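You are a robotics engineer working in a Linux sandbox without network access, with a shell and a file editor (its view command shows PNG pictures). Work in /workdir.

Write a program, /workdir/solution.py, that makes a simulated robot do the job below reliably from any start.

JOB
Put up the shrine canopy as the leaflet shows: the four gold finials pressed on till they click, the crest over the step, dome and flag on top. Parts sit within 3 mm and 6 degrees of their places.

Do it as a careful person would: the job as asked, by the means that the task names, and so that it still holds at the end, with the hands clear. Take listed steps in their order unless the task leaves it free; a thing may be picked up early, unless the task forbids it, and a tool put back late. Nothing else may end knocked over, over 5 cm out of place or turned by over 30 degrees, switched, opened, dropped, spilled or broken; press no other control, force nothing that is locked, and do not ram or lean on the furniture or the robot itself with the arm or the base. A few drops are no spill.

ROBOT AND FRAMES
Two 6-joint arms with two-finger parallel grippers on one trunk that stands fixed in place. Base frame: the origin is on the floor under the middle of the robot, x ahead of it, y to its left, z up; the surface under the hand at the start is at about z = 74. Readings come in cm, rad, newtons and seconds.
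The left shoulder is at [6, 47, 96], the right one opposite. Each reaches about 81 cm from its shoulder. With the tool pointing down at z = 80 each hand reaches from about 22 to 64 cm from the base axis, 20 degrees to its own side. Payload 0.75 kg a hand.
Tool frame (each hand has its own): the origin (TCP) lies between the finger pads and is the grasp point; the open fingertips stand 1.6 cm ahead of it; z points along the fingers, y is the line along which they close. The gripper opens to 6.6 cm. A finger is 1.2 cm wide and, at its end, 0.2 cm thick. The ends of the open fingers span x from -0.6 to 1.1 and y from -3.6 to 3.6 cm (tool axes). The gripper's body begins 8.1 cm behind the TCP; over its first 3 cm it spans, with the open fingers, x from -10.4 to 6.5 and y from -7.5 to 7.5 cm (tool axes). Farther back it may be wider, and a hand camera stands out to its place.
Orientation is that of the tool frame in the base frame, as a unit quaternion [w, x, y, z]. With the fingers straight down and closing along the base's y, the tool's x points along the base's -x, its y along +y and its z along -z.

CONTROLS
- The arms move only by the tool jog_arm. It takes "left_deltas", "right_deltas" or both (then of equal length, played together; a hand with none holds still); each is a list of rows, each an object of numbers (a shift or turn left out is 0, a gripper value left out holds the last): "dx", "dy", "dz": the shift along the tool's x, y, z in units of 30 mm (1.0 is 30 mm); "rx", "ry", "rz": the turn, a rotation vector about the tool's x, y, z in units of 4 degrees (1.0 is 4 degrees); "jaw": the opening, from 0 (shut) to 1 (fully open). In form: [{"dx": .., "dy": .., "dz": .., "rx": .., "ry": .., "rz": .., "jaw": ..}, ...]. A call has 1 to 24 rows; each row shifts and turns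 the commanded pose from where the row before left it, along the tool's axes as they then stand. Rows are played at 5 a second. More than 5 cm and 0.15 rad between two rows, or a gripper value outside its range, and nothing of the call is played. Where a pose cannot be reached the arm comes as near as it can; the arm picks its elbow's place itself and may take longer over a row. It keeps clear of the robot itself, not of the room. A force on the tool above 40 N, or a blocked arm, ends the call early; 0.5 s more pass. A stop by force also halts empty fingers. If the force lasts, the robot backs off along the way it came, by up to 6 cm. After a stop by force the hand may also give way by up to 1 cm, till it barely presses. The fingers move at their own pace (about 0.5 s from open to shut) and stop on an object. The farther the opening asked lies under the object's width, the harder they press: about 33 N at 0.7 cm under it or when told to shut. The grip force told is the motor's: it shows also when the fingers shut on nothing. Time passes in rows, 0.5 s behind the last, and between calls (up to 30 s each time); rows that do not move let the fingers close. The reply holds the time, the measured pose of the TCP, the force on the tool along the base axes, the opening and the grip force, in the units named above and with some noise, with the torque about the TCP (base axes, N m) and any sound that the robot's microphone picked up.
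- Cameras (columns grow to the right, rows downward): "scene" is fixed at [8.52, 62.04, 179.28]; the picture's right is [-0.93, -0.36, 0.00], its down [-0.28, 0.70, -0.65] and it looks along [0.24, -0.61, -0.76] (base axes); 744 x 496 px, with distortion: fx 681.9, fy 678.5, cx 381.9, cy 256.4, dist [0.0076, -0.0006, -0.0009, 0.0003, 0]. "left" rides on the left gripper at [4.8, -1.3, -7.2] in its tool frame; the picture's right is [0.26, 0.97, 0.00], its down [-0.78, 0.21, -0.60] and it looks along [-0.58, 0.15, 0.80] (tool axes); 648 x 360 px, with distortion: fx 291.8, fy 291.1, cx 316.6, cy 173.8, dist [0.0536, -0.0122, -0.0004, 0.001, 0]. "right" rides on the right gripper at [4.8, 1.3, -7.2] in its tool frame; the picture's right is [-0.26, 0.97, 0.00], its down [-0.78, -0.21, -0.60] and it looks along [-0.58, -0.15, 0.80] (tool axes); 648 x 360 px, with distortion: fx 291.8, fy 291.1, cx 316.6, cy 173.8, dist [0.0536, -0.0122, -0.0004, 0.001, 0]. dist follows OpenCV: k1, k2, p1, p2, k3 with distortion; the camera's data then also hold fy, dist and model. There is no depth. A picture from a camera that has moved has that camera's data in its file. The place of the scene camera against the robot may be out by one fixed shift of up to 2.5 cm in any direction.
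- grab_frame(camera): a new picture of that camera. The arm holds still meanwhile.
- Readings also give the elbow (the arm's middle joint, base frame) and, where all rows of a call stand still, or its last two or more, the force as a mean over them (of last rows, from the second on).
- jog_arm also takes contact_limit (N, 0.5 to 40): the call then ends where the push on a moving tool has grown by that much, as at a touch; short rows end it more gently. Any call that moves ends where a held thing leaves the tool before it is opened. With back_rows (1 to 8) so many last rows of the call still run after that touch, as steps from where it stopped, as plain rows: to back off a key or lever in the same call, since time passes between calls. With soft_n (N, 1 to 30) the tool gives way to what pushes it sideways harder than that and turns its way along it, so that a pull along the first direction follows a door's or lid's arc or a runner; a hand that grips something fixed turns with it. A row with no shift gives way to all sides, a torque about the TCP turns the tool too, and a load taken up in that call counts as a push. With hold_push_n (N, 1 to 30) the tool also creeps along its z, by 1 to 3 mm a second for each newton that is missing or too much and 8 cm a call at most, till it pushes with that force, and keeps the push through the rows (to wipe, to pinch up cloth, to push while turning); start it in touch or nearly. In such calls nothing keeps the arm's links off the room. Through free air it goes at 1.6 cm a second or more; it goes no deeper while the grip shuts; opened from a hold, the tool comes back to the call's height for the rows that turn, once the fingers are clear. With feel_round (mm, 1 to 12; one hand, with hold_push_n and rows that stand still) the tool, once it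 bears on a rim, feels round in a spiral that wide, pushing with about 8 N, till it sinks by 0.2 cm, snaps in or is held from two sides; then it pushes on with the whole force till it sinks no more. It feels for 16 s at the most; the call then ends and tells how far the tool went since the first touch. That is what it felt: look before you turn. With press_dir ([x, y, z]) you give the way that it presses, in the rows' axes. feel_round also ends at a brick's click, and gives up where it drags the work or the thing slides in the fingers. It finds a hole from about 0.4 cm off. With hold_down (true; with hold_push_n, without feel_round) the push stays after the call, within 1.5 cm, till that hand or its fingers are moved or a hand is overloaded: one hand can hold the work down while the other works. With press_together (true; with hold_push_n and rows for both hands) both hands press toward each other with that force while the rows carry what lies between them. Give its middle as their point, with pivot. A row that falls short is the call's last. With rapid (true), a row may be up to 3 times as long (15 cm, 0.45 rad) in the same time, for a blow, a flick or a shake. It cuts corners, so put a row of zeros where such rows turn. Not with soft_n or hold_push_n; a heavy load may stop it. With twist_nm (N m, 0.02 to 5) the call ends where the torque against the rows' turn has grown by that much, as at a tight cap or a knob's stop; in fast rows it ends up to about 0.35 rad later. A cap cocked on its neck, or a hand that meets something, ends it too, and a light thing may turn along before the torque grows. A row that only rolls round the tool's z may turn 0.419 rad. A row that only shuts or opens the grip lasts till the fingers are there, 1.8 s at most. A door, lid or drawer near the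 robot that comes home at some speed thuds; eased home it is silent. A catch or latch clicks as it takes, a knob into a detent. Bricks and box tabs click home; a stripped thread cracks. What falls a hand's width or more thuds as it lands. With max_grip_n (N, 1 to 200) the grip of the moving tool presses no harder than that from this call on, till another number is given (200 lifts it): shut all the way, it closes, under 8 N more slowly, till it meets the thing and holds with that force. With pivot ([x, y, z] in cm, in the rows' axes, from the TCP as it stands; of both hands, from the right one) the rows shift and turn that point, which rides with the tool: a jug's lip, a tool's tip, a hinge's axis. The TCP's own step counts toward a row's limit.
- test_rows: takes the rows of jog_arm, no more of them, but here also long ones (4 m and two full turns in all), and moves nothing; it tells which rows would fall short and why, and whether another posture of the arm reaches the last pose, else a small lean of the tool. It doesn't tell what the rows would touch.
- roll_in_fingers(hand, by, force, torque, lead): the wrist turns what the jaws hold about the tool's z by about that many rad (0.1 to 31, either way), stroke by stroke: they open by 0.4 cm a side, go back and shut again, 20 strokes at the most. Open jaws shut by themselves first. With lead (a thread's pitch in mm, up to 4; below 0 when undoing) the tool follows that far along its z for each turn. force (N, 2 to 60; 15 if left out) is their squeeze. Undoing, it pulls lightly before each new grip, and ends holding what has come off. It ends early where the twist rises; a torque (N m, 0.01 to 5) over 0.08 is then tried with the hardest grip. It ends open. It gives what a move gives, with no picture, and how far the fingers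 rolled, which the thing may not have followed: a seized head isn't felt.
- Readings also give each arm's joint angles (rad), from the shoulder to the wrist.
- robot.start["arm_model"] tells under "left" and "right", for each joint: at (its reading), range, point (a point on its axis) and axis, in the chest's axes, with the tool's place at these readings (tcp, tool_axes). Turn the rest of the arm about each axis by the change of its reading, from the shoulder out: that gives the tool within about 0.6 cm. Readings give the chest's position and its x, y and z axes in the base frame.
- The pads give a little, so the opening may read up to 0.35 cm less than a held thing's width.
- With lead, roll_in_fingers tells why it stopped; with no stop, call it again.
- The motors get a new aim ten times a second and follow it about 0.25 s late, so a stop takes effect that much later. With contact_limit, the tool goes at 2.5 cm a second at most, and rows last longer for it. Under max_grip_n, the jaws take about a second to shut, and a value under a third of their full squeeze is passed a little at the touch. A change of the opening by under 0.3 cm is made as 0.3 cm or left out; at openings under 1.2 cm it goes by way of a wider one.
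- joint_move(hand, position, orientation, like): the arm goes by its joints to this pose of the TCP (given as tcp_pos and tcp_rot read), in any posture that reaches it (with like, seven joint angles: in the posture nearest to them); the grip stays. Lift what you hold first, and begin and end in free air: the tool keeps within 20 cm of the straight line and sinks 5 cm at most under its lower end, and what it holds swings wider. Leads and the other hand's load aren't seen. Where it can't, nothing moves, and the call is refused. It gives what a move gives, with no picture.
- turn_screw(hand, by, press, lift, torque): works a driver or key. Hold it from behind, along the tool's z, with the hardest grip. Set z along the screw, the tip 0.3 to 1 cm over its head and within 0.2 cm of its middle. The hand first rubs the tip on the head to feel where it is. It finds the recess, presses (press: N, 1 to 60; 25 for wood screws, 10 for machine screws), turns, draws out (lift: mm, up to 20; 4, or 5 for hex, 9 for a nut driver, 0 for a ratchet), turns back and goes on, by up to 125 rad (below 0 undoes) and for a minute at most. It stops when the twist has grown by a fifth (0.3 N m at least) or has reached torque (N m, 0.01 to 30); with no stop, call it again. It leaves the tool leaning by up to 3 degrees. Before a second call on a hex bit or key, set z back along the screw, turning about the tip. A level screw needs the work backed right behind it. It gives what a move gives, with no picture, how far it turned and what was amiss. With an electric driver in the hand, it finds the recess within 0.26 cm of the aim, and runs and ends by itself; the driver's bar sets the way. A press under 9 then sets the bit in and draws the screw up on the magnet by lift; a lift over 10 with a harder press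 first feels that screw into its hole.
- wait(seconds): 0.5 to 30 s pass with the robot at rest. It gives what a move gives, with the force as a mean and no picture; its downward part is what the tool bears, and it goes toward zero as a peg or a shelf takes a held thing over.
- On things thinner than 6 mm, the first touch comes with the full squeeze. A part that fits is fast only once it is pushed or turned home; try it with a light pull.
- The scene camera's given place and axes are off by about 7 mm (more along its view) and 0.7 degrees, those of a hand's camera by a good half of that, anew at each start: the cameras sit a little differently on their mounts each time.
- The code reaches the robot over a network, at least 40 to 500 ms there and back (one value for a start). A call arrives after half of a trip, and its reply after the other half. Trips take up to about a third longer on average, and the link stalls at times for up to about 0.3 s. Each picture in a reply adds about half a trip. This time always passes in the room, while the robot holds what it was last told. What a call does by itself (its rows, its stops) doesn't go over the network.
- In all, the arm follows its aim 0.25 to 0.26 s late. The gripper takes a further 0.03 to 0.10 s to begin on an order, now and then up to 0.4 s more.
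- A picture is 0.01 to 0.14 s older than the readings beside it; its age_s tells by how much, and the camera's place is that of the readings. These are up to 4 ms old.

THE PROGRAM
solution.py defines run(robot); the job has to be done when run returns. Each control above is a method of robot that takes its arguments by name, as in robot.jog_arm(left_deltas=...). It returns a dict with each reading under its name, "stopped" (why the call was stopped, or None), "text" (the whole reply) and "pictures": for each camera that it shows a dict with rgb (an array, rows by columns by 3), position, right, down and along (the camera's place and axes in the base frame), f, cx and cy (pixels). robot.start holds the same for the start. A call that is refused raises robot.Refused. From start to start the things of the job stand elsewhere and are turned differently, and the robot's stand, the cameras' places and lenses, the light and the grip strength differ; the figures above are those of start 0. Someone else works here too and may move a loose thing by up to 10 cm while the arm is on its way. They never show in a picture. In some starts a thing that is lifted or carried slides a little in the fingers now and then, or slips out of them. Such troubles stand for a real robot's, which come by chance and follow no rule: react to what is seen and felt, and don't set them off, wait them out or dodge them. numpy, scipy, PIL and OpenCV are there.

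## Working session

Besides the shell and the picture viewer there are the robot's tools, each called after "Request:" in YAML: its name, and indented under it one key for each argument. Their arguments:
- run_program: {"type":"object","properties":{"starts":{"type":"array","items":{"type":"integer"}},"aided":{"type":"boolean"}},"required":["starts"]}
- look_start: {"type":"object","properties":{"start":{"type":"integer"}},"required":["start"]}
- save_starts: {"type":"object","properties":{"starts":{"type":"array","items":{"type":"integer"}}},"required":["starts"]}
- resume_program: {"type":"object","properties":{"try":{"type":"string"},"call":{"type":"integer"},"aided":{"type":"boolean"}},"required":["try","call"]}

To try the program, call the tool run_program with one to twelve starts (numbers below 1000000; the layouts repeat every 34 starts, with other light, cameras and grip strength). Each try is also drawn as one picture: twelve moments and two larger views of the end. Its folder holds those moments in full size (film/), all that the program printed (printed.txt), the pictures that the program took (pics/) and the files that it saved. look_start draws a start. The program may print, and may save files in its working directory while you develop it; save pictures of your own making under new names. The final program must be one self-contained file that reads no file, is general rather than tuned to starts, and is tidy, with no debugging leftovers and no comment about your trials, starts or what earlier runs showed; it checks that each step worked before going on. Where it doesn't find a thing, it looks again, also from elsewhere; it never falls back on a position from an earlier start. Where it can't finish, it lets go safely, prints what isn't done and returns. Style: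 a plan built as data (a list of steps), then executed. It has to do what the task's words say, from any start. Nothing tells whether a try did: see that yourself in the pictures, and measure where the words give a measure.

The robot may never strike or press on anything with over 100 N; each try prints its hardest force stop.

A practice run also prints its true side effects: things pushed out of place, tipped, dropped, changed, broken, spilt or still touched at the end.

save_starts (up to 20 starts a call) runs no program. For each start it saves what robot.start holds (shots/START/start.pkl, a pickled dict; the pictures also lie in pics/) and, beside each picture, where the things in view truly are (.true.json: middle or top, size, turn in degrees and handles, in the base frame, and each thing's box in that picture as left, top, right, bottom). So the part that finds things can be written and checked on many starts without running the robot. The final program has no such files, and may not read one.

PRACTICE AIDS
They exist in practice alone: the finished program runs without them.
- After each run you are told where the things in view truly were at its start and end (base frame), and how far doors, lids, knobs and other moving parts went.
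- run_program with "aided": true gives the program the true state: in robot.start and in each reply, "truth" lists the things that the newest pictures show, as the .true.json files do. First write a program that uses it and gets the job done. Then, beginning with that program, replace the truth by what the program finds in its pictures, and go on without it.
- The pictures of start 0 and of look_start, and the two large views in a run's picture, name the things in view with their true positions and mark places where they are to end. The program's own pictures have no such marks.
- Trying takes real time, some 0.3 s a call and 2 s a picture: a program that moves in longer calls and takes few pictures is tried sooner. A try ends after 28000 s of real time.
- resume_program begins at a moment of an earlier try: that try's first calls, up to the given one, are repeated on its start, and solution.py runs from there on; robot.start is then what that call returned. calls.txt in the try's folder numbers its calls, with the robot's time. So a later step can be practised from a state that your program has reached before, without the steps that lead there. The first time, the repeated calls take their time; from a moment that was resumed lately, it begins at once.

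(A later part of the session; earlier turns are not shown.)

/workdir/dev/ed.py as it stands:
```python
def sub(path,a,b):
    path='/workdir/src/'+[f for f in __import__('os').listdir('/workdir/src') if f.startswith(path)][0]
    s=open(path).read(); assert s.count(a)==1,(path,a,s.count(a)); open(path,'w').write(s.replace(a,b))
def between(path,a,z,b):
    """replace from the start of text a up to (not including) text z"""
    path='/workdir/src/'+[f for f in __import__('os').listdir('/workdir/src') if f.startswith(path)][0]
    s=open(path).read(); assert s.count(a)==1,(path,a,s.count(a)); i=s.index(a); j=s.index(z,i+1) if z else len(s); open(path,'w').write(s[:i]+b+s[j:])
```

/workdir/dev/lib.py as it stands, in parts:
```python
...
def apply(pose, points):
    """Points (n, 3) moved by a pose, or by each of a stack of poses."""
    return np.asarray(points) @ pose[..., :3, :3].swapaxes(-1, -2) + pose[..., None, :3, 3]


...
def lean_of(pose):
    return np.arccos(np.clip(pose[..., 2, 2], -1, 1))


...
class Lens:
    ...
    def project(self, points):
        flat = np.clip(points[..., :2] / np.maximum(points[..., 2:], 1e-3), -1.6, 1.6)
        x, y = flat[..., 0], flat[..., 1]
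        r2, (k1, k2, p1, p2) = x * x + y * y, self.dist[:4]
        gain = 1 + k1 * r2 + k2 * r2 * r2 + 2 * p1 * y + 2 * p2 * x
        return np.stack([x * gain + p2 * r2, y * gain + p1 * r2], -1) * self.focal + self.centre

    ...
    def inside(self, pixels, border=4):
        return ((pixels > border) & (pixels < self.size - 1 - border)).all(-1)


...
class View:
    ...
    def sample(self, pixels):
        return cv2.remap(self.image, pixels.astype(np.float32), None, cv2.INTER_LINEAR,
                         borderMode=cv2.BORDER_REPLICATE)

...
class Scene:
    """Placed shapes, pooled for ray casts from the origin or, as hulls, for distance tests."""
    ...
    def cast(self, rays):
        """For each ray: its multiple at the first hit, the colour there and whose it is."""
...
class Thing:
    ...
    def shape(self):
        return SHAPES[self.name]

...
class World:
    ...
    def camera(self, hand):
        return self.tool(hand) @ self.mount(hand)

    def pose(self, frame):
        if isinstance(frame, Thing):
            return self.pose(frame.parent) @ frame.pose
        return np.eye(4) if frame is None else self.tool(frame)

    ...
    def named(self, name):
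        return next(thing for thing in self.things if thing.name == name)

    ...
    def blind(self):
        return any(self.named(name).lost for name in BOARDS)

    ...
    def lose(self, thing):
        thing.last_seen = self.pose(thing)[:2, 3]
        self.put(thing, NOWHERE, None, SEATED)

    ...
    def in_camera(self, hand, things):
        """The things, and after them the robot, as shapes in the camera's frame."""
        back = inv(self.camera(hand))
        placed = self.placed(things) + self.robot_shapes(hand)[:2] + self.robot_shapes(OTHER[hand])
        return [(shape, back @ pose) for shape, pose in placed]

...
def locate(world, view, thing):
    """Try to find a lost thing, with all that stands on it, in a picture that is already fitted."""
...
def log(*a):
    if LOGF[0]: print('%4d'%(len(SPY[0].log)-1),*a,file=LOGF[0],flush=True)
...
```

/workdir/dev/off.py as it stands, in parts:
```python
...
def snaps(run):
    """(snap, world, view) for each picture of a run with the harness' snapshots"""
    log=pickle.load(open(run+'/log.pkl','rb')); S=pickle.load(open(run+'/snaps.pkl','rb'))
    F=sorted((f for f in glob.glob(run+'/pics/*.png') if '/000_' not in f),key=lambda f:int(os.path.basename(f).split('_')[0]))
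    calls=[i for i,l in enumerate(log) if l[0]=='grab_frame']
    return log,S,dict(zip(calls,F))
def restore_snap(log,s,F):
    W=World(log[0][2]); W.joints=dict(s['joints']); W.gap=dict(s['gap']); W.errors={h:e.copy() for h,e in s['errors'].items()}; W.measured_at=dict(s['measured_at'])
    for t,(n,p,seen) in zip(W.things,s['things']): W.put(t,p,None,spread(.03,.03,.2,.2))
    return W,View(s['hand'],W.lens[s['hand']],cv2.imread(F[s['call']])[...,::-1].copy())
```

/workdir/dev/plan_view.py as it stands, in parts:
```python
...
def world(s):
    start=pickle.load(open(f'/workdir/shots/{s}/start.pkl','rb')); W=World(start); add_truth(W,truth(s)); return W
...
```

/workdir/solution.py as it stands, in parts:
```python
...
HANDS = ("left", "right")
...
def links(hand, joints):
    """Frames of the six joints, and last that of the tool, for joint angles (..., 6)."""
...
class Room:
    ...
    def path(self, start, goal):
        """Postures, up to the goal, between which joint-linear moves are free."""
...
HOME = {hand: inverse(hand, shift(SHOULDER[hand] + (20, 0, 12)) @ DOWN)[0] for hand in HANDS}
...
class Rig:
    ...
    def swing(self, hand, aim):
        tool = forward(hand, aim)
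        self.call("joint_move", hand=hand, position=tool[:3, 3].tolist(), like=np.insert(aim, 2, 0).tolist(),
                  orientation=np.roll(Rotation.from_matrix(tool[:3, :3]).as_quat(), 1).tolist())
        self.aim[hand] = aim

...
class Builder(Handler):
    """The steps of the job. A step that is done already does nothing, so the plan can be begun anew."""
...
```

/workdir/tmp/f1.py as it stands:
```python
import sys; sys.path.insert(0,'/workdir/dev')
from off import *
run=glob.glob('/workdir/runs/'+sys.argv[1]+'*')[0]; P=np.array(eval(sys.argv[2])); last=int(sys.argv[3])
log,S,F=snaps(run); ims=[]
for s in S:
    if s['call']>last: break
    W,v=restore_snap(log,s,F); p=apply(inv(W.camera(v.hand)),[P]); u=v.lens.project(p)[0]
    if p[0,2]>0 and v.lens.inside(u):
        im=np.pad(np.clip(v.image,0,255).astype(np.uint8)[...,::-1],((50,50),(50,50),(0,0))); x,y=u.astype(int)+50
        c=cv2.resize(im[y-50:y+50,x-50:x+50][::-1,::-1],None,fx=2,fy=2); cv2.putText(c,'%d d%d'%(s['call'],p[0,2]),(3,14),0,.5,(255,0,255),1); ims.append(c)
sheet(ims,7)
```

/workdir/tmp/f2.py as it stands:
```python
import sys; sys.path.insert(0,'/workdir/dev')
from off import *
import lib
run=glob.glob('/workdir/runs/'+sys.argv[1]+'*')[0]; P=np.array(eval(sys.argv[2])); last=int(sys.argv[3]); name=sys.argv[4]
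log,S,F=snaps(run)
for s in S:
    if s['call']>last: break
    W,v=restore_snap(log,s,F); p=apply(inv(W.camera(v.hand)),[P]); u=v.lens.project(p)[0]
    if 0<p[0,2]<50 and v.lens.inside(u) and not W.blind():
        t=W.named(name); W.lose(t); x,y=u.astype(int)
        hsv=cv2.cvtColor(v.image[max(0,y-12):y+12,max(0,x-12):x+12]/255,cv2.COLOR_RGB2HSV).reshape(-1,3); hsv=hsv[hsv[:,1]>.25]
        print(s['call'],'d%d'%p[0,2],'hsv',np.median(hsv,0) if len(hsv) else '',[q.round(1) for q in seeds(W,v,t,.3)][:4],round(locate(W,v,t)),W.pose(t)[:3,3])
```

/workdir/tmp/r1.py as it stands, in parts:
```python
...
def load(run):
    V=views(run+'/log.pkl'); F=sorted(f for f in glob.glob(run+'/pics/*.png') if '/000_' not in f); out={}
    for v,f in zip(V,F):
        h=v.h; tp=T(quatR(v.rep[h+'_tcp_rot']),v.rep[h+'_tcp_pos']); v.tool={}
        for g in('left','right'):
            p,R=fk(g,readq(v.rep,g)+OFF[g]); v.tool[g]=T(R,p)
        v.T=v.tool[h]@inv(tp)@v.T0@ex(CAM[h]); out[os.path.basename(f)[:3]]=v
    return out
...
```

```bash
cd /workdir
python3 dev/sum.py 025 | cut -c1-230 | grep -v "^## .*start\(7\|26\|4\) " | awk '!s[substr($0,8)]++'; grep -A7 "back screen t" runs/025_start26/log.txt | cut -c1-150;  sed -n 1,14p runs/025_start4/log.txt | cut -c1-250; python3 - <<'E'
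import pickle,numpy as np
for r in('025_start22','025_start7'):
    L=pickle.load(open(f'/workdir/runs/{r}/log.pkl','rb')); n=0
    for i,(c,k,rep) in enumerate(L):
        if 'left_tcp_pos' in rep: last=rep
        if 'refused' in rep and n<3:
            n+=1; h=k['hand']; o='left' if h=='right' else 'right'
            print(r,i,h,'from',last[h+'_tcp_pos'],np.round(last[h+'_joint angles'],2),'to',np.round(k['position'],1),np.round(k['like'],2),'other',last[o+'_tcp_pos'])
E
```

```text
## 025_start22 851 END t 1081.9 cpu 129 bad,flagyaw (['flag[-53.5   1.5 -25. ]'], -18.0)
     93 TEXT jog_arm right hand out of reach, approached as far as the arm can: row 4 (row 4: the arm would meet the other arm; short by 0.3 cm and 0.0 rad) @ draw the plinth within reach
     93 an arm fell short of its aim | draw_plinth draw glide play call @ draw the plinth within reach
    819 joint_move was refused: it found no way there; nothing moved | run approach travel swing call @ flag
    107 no free way for the right arm | fetch take pick park travel path @ back screen
    115 the screen is not where it was | fetch take pick reach_for insist @ back screen
## 025_start27 875 END t 964.6 cpu 136 bad,flagyaw ([], 1.0)
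     81 the dome is not where it was | clear_way bring fetch take pick reach_for insist @ get the dome out of the way
## 025_start6 1171 END t 1335.1 cpu 214 bad,flagyaw (['flag[ 0.3 -0.2  0. ]'], -1.0)
    157 the flag is nowhere to be seen | survey find @ find the parts
   1032 TEXT joint_move heard: thud | stopped (right hand): the held thing left the tool; the commanded pose is now the measured one @ dome
   1032 stopped (right hand): the held thing left the tool; the commanded pose is now the measured one | run approach travel swing call @ dome
    416 joint_move was refused: it found no way there; nothing moved | run approach travel swing call @ right railing
 107 == back screen t 168.4 cpu 57
 107 screen left 14 cost 3.2 15.0 [-3.4  0.   7.6]
 107 !! TROUBLE no free way for the right arm | fit bring fetch take pick park travel path
 108 screen left 14 cost 3.2 15.0 [-3.4  0.   7.6]
 115 !! TROUBLE the screen is not where it was | fit bring fetch take pick reach_for insist
 121    confirm parts tray [True, True]
 127    confirm screen [True, True]
 127 screen left 14 cost 3.2 15.0 [-3.4  0.   7.6]
   0 == find the parts t 0.0 cpu 1
  67    confirm flag [True, True]
  74    confirm dome [True, True]
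  74 == get the flag out of the way t 101.9 cpu 16
  74 [('parts tray', array([53.  , 26.85, 74.  ]), -78), ('roof tray', array([ 51.19, -33.66,  73.98]), -95), ('plinth', array([57.18, -1.6 , 73.99]), -103), ('dome', array([39.15, -8.45, 78.02]), 164), ('flag', array([ 69.68, -17.74,  74.81]), 81)]
  74 == get the dome out of the way t 101.9 cpu 52
  74 dome left 502 cost 5.4 105.0 [0.19 0.33 1.5 ]
  81 !! TROUBLE the dome is not where it was | clear_way bring fetch take pick reach_for insist
  92    confirm dome [None, True, True]
  92 dome left 502 cost 5.4 105.0 [0.19 0.33 1.5 ]
  99 !! TROUBLE the dome is not where it was | clear_way bring fetch take pick reach_for insist
 110    confirm dome [None, True, True]
 110 dome left 502 cost 5.4 105.0 [0.19 0.33 1.5 ]
 118 !! TROUBLE the dome is not where it was | clear_way bring fetch take pick reach_for insist
025_start22 819 left from [43.95, -0.62, 112.06] [ 0.99  0.44  0.    0.93 -0.33  1.05  0.57] to [3.770e+01 1.000e-01 1.055e+02] [0.89 0.48 0.   0.98 0.26 1.3  2.42] other [26.1, -46.91, 108.12]
025_start22 820 left from [43.95, -0.62, 112.06] [ 0.99  0.44  0.    0.93 -0.33  1.05  0.57] to [3.770e+01 1.000e-01 1.055e+02] [0.89 0.48 0.   0.98 0.26 1.3  2.42] other [26.1, -46.91, 108.12]
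025_start22 821 left from [43.95, -0.62, 112.06] [ 0.99  0.44  0.    0.93 -0.33  1.05  0.57] to [3.770e+01 1.000e-01 1.055e+02] [0.89 0.48 0.   0.98 0.26 1.3  2.42] other [26.1, -46.91, 108.12]
025_start7 416 right from [28.83, -2.5, 91.23] [1.09 0.22 0.   2.02 0.17 0.13 0.23] to [ 32.4 -23.9  89.5] [ 1.02 -0.05  0.    2.56  1.42 -0.57 -0.45] other [25.66, 47.04, 107.78]
025_start7 418 right from [25.69, -8.53, 96.25] [ 1.09 -0.07  0.    2.21  0.11  0.23  0.28] to [ 38.5 -28.3  82.6] [ 0.86  0.3   0.    2.46  1.24 -0.71 -0.46] other [25.64, 47.04, 107.78]
025_start7 419 right from [25.69, -8.53, 96.25] [ 1.09 -0.07  0.    2.21  0.11  0.23  0.28] to [ 38.5 -28.3  82.6] [ 0.86  0.3   0.    2.46  1.24 -0.71 -0.46] other [25.64, 47.04, 107.78]
```

```bash
cd /workdir && cat > tmp/x1.py <<'E'
def run(robot):
    R=Builder(robot)
    def go(h,q,tag):
        try: R.swing(h,np.array(q,float)); print(tag,'ok',np.round(R.world.joints[h],2))
        except Trouble as e: print(tag,e)
    for h in HANDS: go(h,HOME[h],'home')
    a=[0.99,0.44,0.93,-0.33,1.05,0.57]; b=[0.89,0.48,0.98,0.26,1.3,2.42]
    go('left',a,'a'); go('left',b,'b')
    a=[0.571,0.312,1.827,-0.333,-0.312,-0.873]; b=[0.864,0.7276,1.7256,-0.507,-1.2936,-1.284]
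    go('left',a,'a2'); go('left',b,'b2'); go('left',a,'a2')
    for k in range(1,9): go('left',np.array(a)+(np.array(b)-a)*k/8,'b2 %d'%k)
    go('left',a,'a2'); go('left',HOME['left'],'home')
    a=[1.09,0.22,2.02,0.17,0.13,0.23]; b=[1.02,-0.05,2.56,1.42,-0.57,-0.45]
    go('right',[1.09,-0.07,2.21,0.11,0.23,0.28],'a3'); go('right',b,'b3')
E
cat src/*.py dev/spy.py tmp/x1.py > solution.py; python3 - <<'E'
import sys; sys.path.insert(0,'/workdir/dev')
from off import *
for h,a,b in (('left',[0.99,0.44,0.93,-0.33,1.05,0.57],[0.89,0.48,0.98,0.26,1.3,2.42]),('left',[0.571,0.312,1.827,-0.333,-0.312,-0.873],[0.864,0.7276,1.7256,-0.507,-1.2936,-1.284]),('right',[1.09,0.22,2.02,0.17,0.13,0.23],[1.02,-0.05,2.56,1.42,-0.57,-0.45])):
    F=links(h,np.array([a,b])); print(F[-1][:,:3,3],F[3][:,:3,3],F[2][:,:3,3])
E
```

```text
[[ 43.93  -0.56 112.51]
 [ 37.6    0.12 105.28]] [[ 32.1    7.24 126.59]
 [ 36.81   8.96 123.18]] [[ 15.97  31.81 120.61]
 [ 18.04  32.13 119.86]]
[[ 54.81  13.26 101.23]
 [ 37.81  -4.61  97.72]] [[ 39.79  25.29 106.58]
 [ 34.22  13.95  91.27]] [[ 18.52  38.96 122.72]
 [ 21.84  28.45 114.44]]
[[ 28.66  -2.61  91.08]
 [ 32.56 -24.12  89.43]] [[ 22.6  -15.18 105.37]
 [ 17.6  -28.12 102.05]] [[ 11.72 -36.04 123.98]
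 [  8.33 -43.21 126.26]]
```

Request:
run_program:
  starts: [4]
  aided: true

```text
start 4: the program ran to its end; ended at 31 s after 19 calls; force stops 0; side effects: none; picture: runs/026_start4/film.png
truly, at the start (base frame, cm): canopy plinth middle [55.7, -0.9, 75.4], turned -102.0 degrees; pillar middle [54.2, 36.3, 82.4], turned -77.0 degrees; pillar middle [55.4, 30.8, 82.4], turned -77.0 degrees; pillar middle [56.6, 25.4, 82.4], turned -77.0 degrees; pillar middle [57.8, 19.9, 82.4], turned -77.0 degrees; back screen middle [62.8, 29.6, 80.7], turned -77.0 degrees; side railing middle [47.4, 32.3, 77.2], turned -77.0 degrees; side railing middle [50.0, 20.6, 77.2], turned -77.0 degrees; canopy roof middle [55.9, -33.6, 77.7], turned -95.0 degrees; dome middle [38.8, -7.0, 77.1], turned -20.0 degrees; saffron flag middle [71.5, -16.0, 74.4], turned 82.0 degrees; crest middle [41.0, -39.0, 77.6], turned -95.0 degrees; gold finial middle [40.0, 33.2, 77.7], turned -77.0 degrees; gold finial middle [41.2, 27.7, 77.7], turned -77.0 degrees; gold finial middle [42.5, 22.2, 77.7], turned -77.0 degrees; gold finial middle [43.7, 16.8, 77.7], turned -77.0 degrees
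truly, at the end (base frame, cm): canopy plinth middle [55.7, -0.9, 75.4], turned -102.0 degrees; pillar middle [54.2, 36.3, 82.4], turned -77.0 degrees; pillar middle [55.4, 30.8, 82.4], turned -77.0 degrees; pillar middle [56.6, 25.4, 82.4], turned -77.0 degrees; pillar middle [57.8, 19.9, 82.4], turned -77.0 degrees; back screen middle [62.8, 29.6, 80.7], turned -77.0 degrees; side railing middle [47.4, 32.3, 77.2], turned -77.0 degrees; side railing middle [50.0, 20.6, 77.2], turned -77.0 degrees; canopy roof middle [55.9, -33.6, 77.7], turned -95.0 degrees; dome middle [38.8, -7.0, 77.1], turned -20.0 degrees; saffron flag middle [71.5, -16.0, 74.4], turned 82.0 degrees; crest middle [41.0, -39.0, 77.6], turned -95.0 degrees; gold finial middle [40.0, 33.2, 77.7], turned -77.0 degrees; gold finial middle [41.2, 27.7, 77.7], turned -77.0 degrees; gold finial middle [42.5, 22.2, 77.7], turned -77.0 degrees; gold finial middle [43.7, 16.8, 77.7], turned -77.0 degrees
home ok [ 0.01 -0.5   1.99 -0.    1.67  0.  ]
home ok [ 0.   -0.5   1.99  0.    1.68  0.  ]
a ok [ 0.99  0.44  0.95 -0.32  1.06  0.57]
b ok [0.89 0.49 0.98 0.25 1.3  2.42]
a2 ok [ 0.57  0.35  1.83 -0.34 -0.31 -0.87]
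b2 joint_move was refused: it found no way there; nothing moved
a2 ok [ 0.57  0.35  1.83 -0.33 -0.31 -0.88]
b2 1 ok [ 0.61  0.37  1.83 -0.35 -0.42 -0.93]
b2 2 ok [ 0.64  0.42  1.82 -0.37 -0.55 -0.98]
b2 3 ok [ 0.68  0.47  1.8  -0.39 -0.67 -1.03]
b2 4 ok [ 0.71  0.52  1.79 -0.42 -0.79 -1.07]
b2 5 ok [ 0.75  0.57  1.78 -0.45 -0.91 -1.12]
b2 6 ok [ 0.79  0.63  1.77 -0.45 -1.04 -1.18]
b2 7 ok [ 0.82  0.68  1.75 -0.48 -1.16 -1.23]
b2 8 ok [ 0.86  0.73  1.74 -0.5  -1.29 -1.29]
a2 ok [ 0.57  0.36  1.83 -0.33 -0.31 -0.88]
home ok [-0.   -0.5   1.99  0.    1.67 -0.01]
a3 ok [ 1.09 -0.07  2.2   0.11  0.24  0.28]
b3 ok [ 1.02 -0.05  2.56  1.41 -0.55 -0.44]
```

```bash
cd /workdir && python3 tmp/f1.py 025_start6 "[32.3,12.2,74.4]" 240; python3 tmp/f2.py 025_start6 "[32.3,12.2,74.4]" 240 flag | cut -c1-190 | sed 's/array//g'; sed -n 1,8p runs/025_start6/log.txt | cut -c1-120
```

```text
25 d39 hsv [24.17  0.29  0.49] [([70.4, -5.9, 74. ]), ([35.7, 17.7, 74.8]), ([72.6, -2. , 74. ]), ([44.1, -8.5, 74. ])] 0 [    0.     0. -1000.]
31 d34 hsv [17.13  0.31  0.29] [([39.5, 30. , 76. ]), ([ 57.1, -15.6,  76. ]), ([40.4, 39.6, 76. ]), ([ 36.1, -15.8,  76. ])] 0 [    0.     0. -1000.]
43 d20 hsv  [([36.2, 24. , 76. ]), ([37.5, 41.2, 76. ]), ([35.9, 30.1, 76. ]), ([34.5, 20.2, 76. ])] 0 [    0.     0. -1000.]
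46 d28 hsv [40.08  0.35  0.89] [([31. , 11.1, 74. ]), ([70.5, -6.6, 74. ]), ([ 35.7, -18.8,  76. ]), ([34.1, 29.4, 76. ])] 0 [    0.     0. -1000.]
52 d24 hsv [29.43  0.37  0.55] [([69.1, -6.6, 74. ]), ([ 69. , -10.3,  74. ]), ([44.1,  2.7, 75.4]), ([71.1, -4.1, 74. ])] 0 [    0.     0. -1000.]
72 d28 hsv [25.77  0.38  0.68] [([34. , 23.6, 76. ]), ([30.7, 11.6, 74. ]), ([ 51.1, -24.4,  77.1]), ([35.7, 19.9, 76. ])] 0 [    0.     0. -1000.]
82 d31 hsv [21.69  0.31  0.56] [([37.6, 30.8, 76. ]), ([30.4, 11.7, 74. ]), ([37.4, 24.4, 76. ]), ([36.9, 35. , 76. ])] 0 [    0.     0. -1000.]
87 d38 hsv [52.38  0.34  0.81] [([ 53.2, -26.9,  79.5]), ([ 40.1, -16.4,  76. ]), ([ 51.4, -28.8,  77.2]), ([ 35.7, -18.7,  76. ])] 0 [    0.     0. -1000.]
112 d41 hsv  [([ 39.9, -36.5,  76. ]), ([69.9, -5.2, 74. ]), ([ 36.8, -24.3,  76. ]), ([ 38.9, -29.9,  76. ])] 0 [    0.     0. -1000.]
120 d32 hsv [29.43  0.3   0.67] [([57.9, 21.2, 76. ]), ([36.5, 24. , 76. ]), ([30.4, 11.6, 74. ]), ([ 36.5, -15.5,  76. ])] 0 [    0.     0. -1000.]
130 d31 hsv  [([35.3, 41.3, 76. ]), ([39.9, 41.3, 76. ]), ([38.4, 21.5, 76. ]), ([70.8, -8.8, 74. ])] 0 [    0.     0. -1000.]
147 d37 hsv [28.53  0.41  0.74] [([53.1, 28.3, 76. ]), ([33.7,  9.8, 74. ]), ([68.2, -8.1, 74. ]), ([ 41. , -13.8,  74.5])] 13 [30.42 12.27 74.92]
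165 d34 hsv  [([69.6, -6.2, 74. ]), ([40. , -4.8, 74. ]), ([42.8,  4.4, 74. ]), ([37.4, 23.1, 76. ])] 0 [    0.     0. -1000.]
180 d24 hsv  [([71.3, -5.7, 74. ]), ([36.7, 18.2, 74.9]), ([42.8, 18. , 74.8]), ([43.4,  3.3, 75.4])] 0 [    0.     0. -1000.]
186 d32 hsv [42.65  0.32  0.91] [([ 36.8, -18.4,  76. ]), ([ 40.5, -15.8,  76. ]), ([ 37.7, -21.3,  76. ]), ([31.1, 11.3, 74. ])] 0 [    0.     0. -1000.]
192 d32 hsv  [([ 37.9, -17.3,  76. ]), ([38. , 30.5, 75.9]), ([35.3, 24.3, 75.9]), ([ 35.3, -21.3,  76. ])] 0 [    0.     0. -1000.]
198 d34 hsv [31.81  0.36  0.72] [([39.6, 41.7, 75.9]), ([54.9, 20.5, 76. ]), ([35.2, 41.4, 75.9]), ([54.6, 26.8, 76. ])] 0 [    0.     0. -1000.]
204 d25 hsv [22.31  0.5   0.67] [([36.1, 30.7, 75.9]), ([36.1, 41.4, 75.9]), ([34.3, 23.9, 75.9]), ([35.6, 35.2, 75.9])] 0 [    0.     0. -1000.]
207 d34 hsv [40.91  0.28  0.9 ] [([ 38.3, -27.4,  76.1]), ([ 40.5, -21.3,  76. ]), ([ 36.5, -18.3,  76. ]), ([31.3, 11.3, 74. ])] 0 [    0.     0. -1000.]
210 d32 hsv [32.42  0.37  0.86] [([32.7, 11.2, 74. ]), ([55.6, 29.7, 75.9]), ([35. , 41.8, 75.9]), ([56.5, 39. , 75.9])] 17 [30.14 11.68 74.95]
213 d27 hsv [29.16  0.46  0.77] [([33.9, 10.6, 74. ]), ([70.5, -8.1, 74. ]), ([ 45.1, -14.3,  75.2]), ([ 51.5, -23.7,  77.2])] 21 [29.91 11.98 74.61]
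216 d15 hsv [16.21  0.44  0.47] [([30.6, 11.6, 74. ]), ([ 24. , -13.2,  74. ]), ([33.9, 12.4, 74. ]), ([ 37.8, -14.4,  76. ])] 83 [30.06 11.98 74.46]
219 d15 hsv [17.62  0.39  0.5 ] [([31.1, 11.6, 74. ]), ([ 24.8, -15.5,  74. ]), ([34.2, 11.5, 74. ]), ([43.9,  5.6, 75.4])] 69 [29.93 12.17 74.34]
225 d25 hsv  [([ 47.9, -15.5,  76.1]), ([ 52.8, -15.7,  75.1]), ([ 44.8, -14.9,  74. ]), ([ 57.6, -14.8,  74. ])] 0 [    0.     0. -1000.]
228 d24 hsv [31.46  0.29  0.28] [([ 49.3, -16.3,  76.1]), ([ 45. , -14.9,  74. ]), ([ 53.8, -14.9,  74. ]), ([ 53.5, -17.3,  76.1])] 0 [    0.     0. -1000.]
236 d15 hsv [13.27  0.39  0.44] [([30.7, 11.5, 74. ]), ([33.1, 22.7, 75.2]), ([38.7, 24.8, 75.9]), ([32.8, 19. , 75. ])] 0 [    0.     0. -1000.]
240 d12 hsv [19.24  0.4   0.3 ] [([30.6, 11.7, 74. ]), ([32.8, 20.7, 75.2]), ([38.7, 21.2, 76. ]), ([43.2,  4.2, 75.4])] 55 [29.89 12.13 74.8 ]
   0 == find the parts t 0.0 cpu 0
 139    confirm flag [False, False]
 157 !! TROUBLE the flag is nowhere to be seen | survey find
 219    confirm flag [True, True]
 228    confirm dome [True, True]
 228 == get the flag out of the way t 322.1 cpu 77
 228 [('parts tray', array([47.35, 30.23, 73.94]), -92), ('roof tray', array([ 48.87, -26.96,  74.07]), -90), ('plinth',
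 228 flag left 214 cost 0.8 105.0 [0.   1.11 0.35]
```

View /workdir/tmp/m1.png

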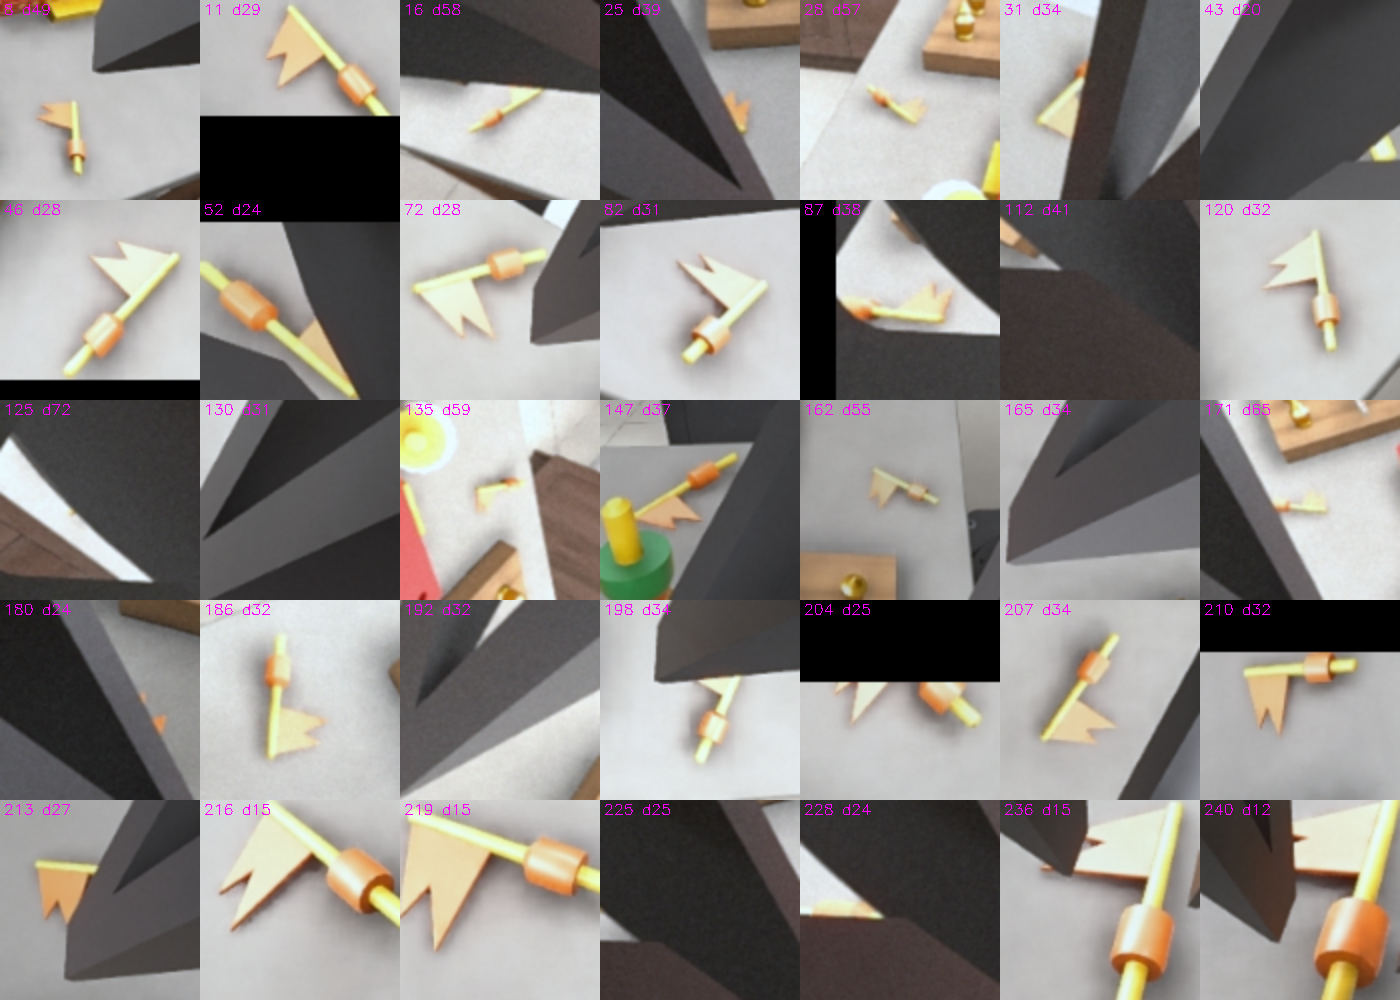

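```bash
cd /workdir && cat > dev/bench.py <<'E'
"""bench.py name runs...: how often locate finds a loose thing in the survey pictures"""
import sys; sys.path.insert(0,'/workdir/dev')
from off import *
import lib
name=sys.argv[1]; tn={'flag':'saffron flag','dome':'dome'}[name]; tot=np.zeros(3,int)
for run in sorted(r for a in sys.argv[2:] for r in glob.glob('/workdir/runs/'+a+'*')):
    log,S,F=snaps(run); end=int([l for l in open(run+'/log.txt') if '== get the flag' in l][0].split()[0])
    T=[t for t in log[0][2]['truth']+log[end][2]['truth'] if t['name']==tn][0]; P=np.array(T['centre']); out=[]
    for s in S:
        if s['call']>end: break
        W,v=restore_snap(log,s,F); p=apply(inv(W.camera(v.hand)),[P]); u=v.lens.project(p)[0]; t=W.named(name); W.lose(t)
        if W.blind(): continue
        vis=0<p[0,2]<42 and v.lens.inside(u,15) and (Scene(W.in_camera(v.hand,W.things)).cast(p+np.array([[0,0,0],[2,0,0],[-2,0,0],[0,2,0],[0,-2,0]]))[0]>.93).all()
        if not vis and (s['call']%4 or os.environ.get('VIS')): continue
        w=locate(W,v,t); pose=W.pose(t); mid=apply(pose,[t.shape.middle])[0]
        good=w and norm((mid-P)[:2])<2.5 and abs(np.degrees(lean_of(pose))-T['tilt'])<25
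        if vis or w: out.append('%d:%s%d'%(s['call'],'' if good else '-' if not w else 'WRONG',w)); tot+=(vis,vis and bool(good),bool(w) and not good)
    print(run[-11:],'tilt',T['tilt'],' '.join(out),flush=True)
print('visible, found, wrong',tot)
E
cat > tmp/c.py <<'E'
import sys; sys.path.insert(0,'/workdir/dev')
from off import *
run='/workdir/runs/025_start6'; log,S,F=snaps(run)
for c in (216,219,236,240):
    s=[s for s in S if s['call']==c][0]; W,v=restore_snap(log,s,F); T=inv(W.camera(v.hand))@W.pose(W.named('flag'))
    u=v.lens.project(apply(T,[(0,0,2.2),(0,0,-.8),(0,0,.6),(1.2,0,3.8),(1.0,0,3.2),(-2,0,3),(3,0,0)]))
    px=v.sample(u[None])[0]; print(c,[tuple(np.round(h,2).tolist()) for h in cv2.cvtColor(px[None]/255,cv2.COLOR_RGB2HSV)[0].astype(float)])
E
export OMP_NUM_THREADS=1; python3 tmp/c.py; python3 dev/bench.py flag 024 025 > tmp/a.txt & python3 dev/bench.py dome 024 025; wait; cat tmp/a.txt
```

```text
216 [(96.43, 0.11, 0.99), (73.24, 0.28, 0.98), (42.13, 0.21, 0.92), (67.9, 0.12, 0.93), (69.24, 0.12, 0.93), (62.22, 0.01, 0.79), (14.18, 0.01, 0.79)]
219 [(97.22, 0.11, 0.99), (93.25, 0.12, 0.99), (42.16, 0.23, 0.92), (44.36, 0.25, 0.92), (43.92, 0.26, 0.92), (72.9, 0.01, 0.82), (32.37, 0.01, 0.82)]
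236 [(70.56, 0.29, 0.95), (74.98, 0.25, 0.97), (35.35, 0.36, 0.9), (87.13, 0.07, 0.93), (96.77, 0.07, 0.94), (21.74, 0.07, 0.26), (325.24, 0.01, 0.74)]
240 [(64.94, 0.4, 0.95), (48.18, 0.62, 0.89), (24.18, 0.73, 0.9), (65.91, 0.09, 0.93), (67.15, 0.09, 0.92), (29.39, 0.06, 0.21), (277.2, 0.01, 0.72)]
/024_start0 tilt 0 24:42 52:26 90:-0 133:80 136:-0 164:41 173:51 200:31 223:91 224:91
024_start18 tilt 0 22:57 25:87 28:77 31:70 37:70 60:48 72:79 76:89
025_start22 tilt 0 16:77 19:59 35:49 72:96 75:90
025_start26 tilt 0 15:82 30:42 33:76 45:29 57:78 69:91 70:88
025_start27 tilt 0 16:-0 31:69 45:44 51:81 57:WRONG16 95:65 98:66
/025_start4 tilt 0 31:52 45:52 52:-0 58:60 71:64 74:80
/025_start6 tilt 122 16:28 25:77 28:35 31:79 37:68 52:91 64:69 112:50 165:42 180:WRONG16 186:79 189:-0 192:-0 207:65 216:WRONG46 225:104 228:99
/025_start7 tilt 0 16:48 25:51 37:69 45:36 51:71 54:46 57:31 67:96 70:99
visible, found, wrong [63 55  3]
/024_start0 tilt 96 21:-0 33:-0 77:57 123:-0 167:56 214:72 218:69
024_start18 tilt 96 22:-0 67:80 68:77 72:25
025_start22 tilt 96 16:57 65:81 68:80
025_start26 tilt 95 15:53 18:23 33:53 63:40 66:44
025_start27 tilt 2 22:-0 34:38 63:19 64:27 65:25 68:-0 78:-0 82:27 85:-0 88:21 91:17
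/025_start4 tilt 96 25:15 31:24 64:49 67:63
/025_start6 tilt 96 46:-0 82:-0 120:-0 186:-0 210:31 216:74 219:-0
/025_start7 tilt 96 28:64 34:69 63:75 64:66
visible, found, wrong [44 31  0]
```

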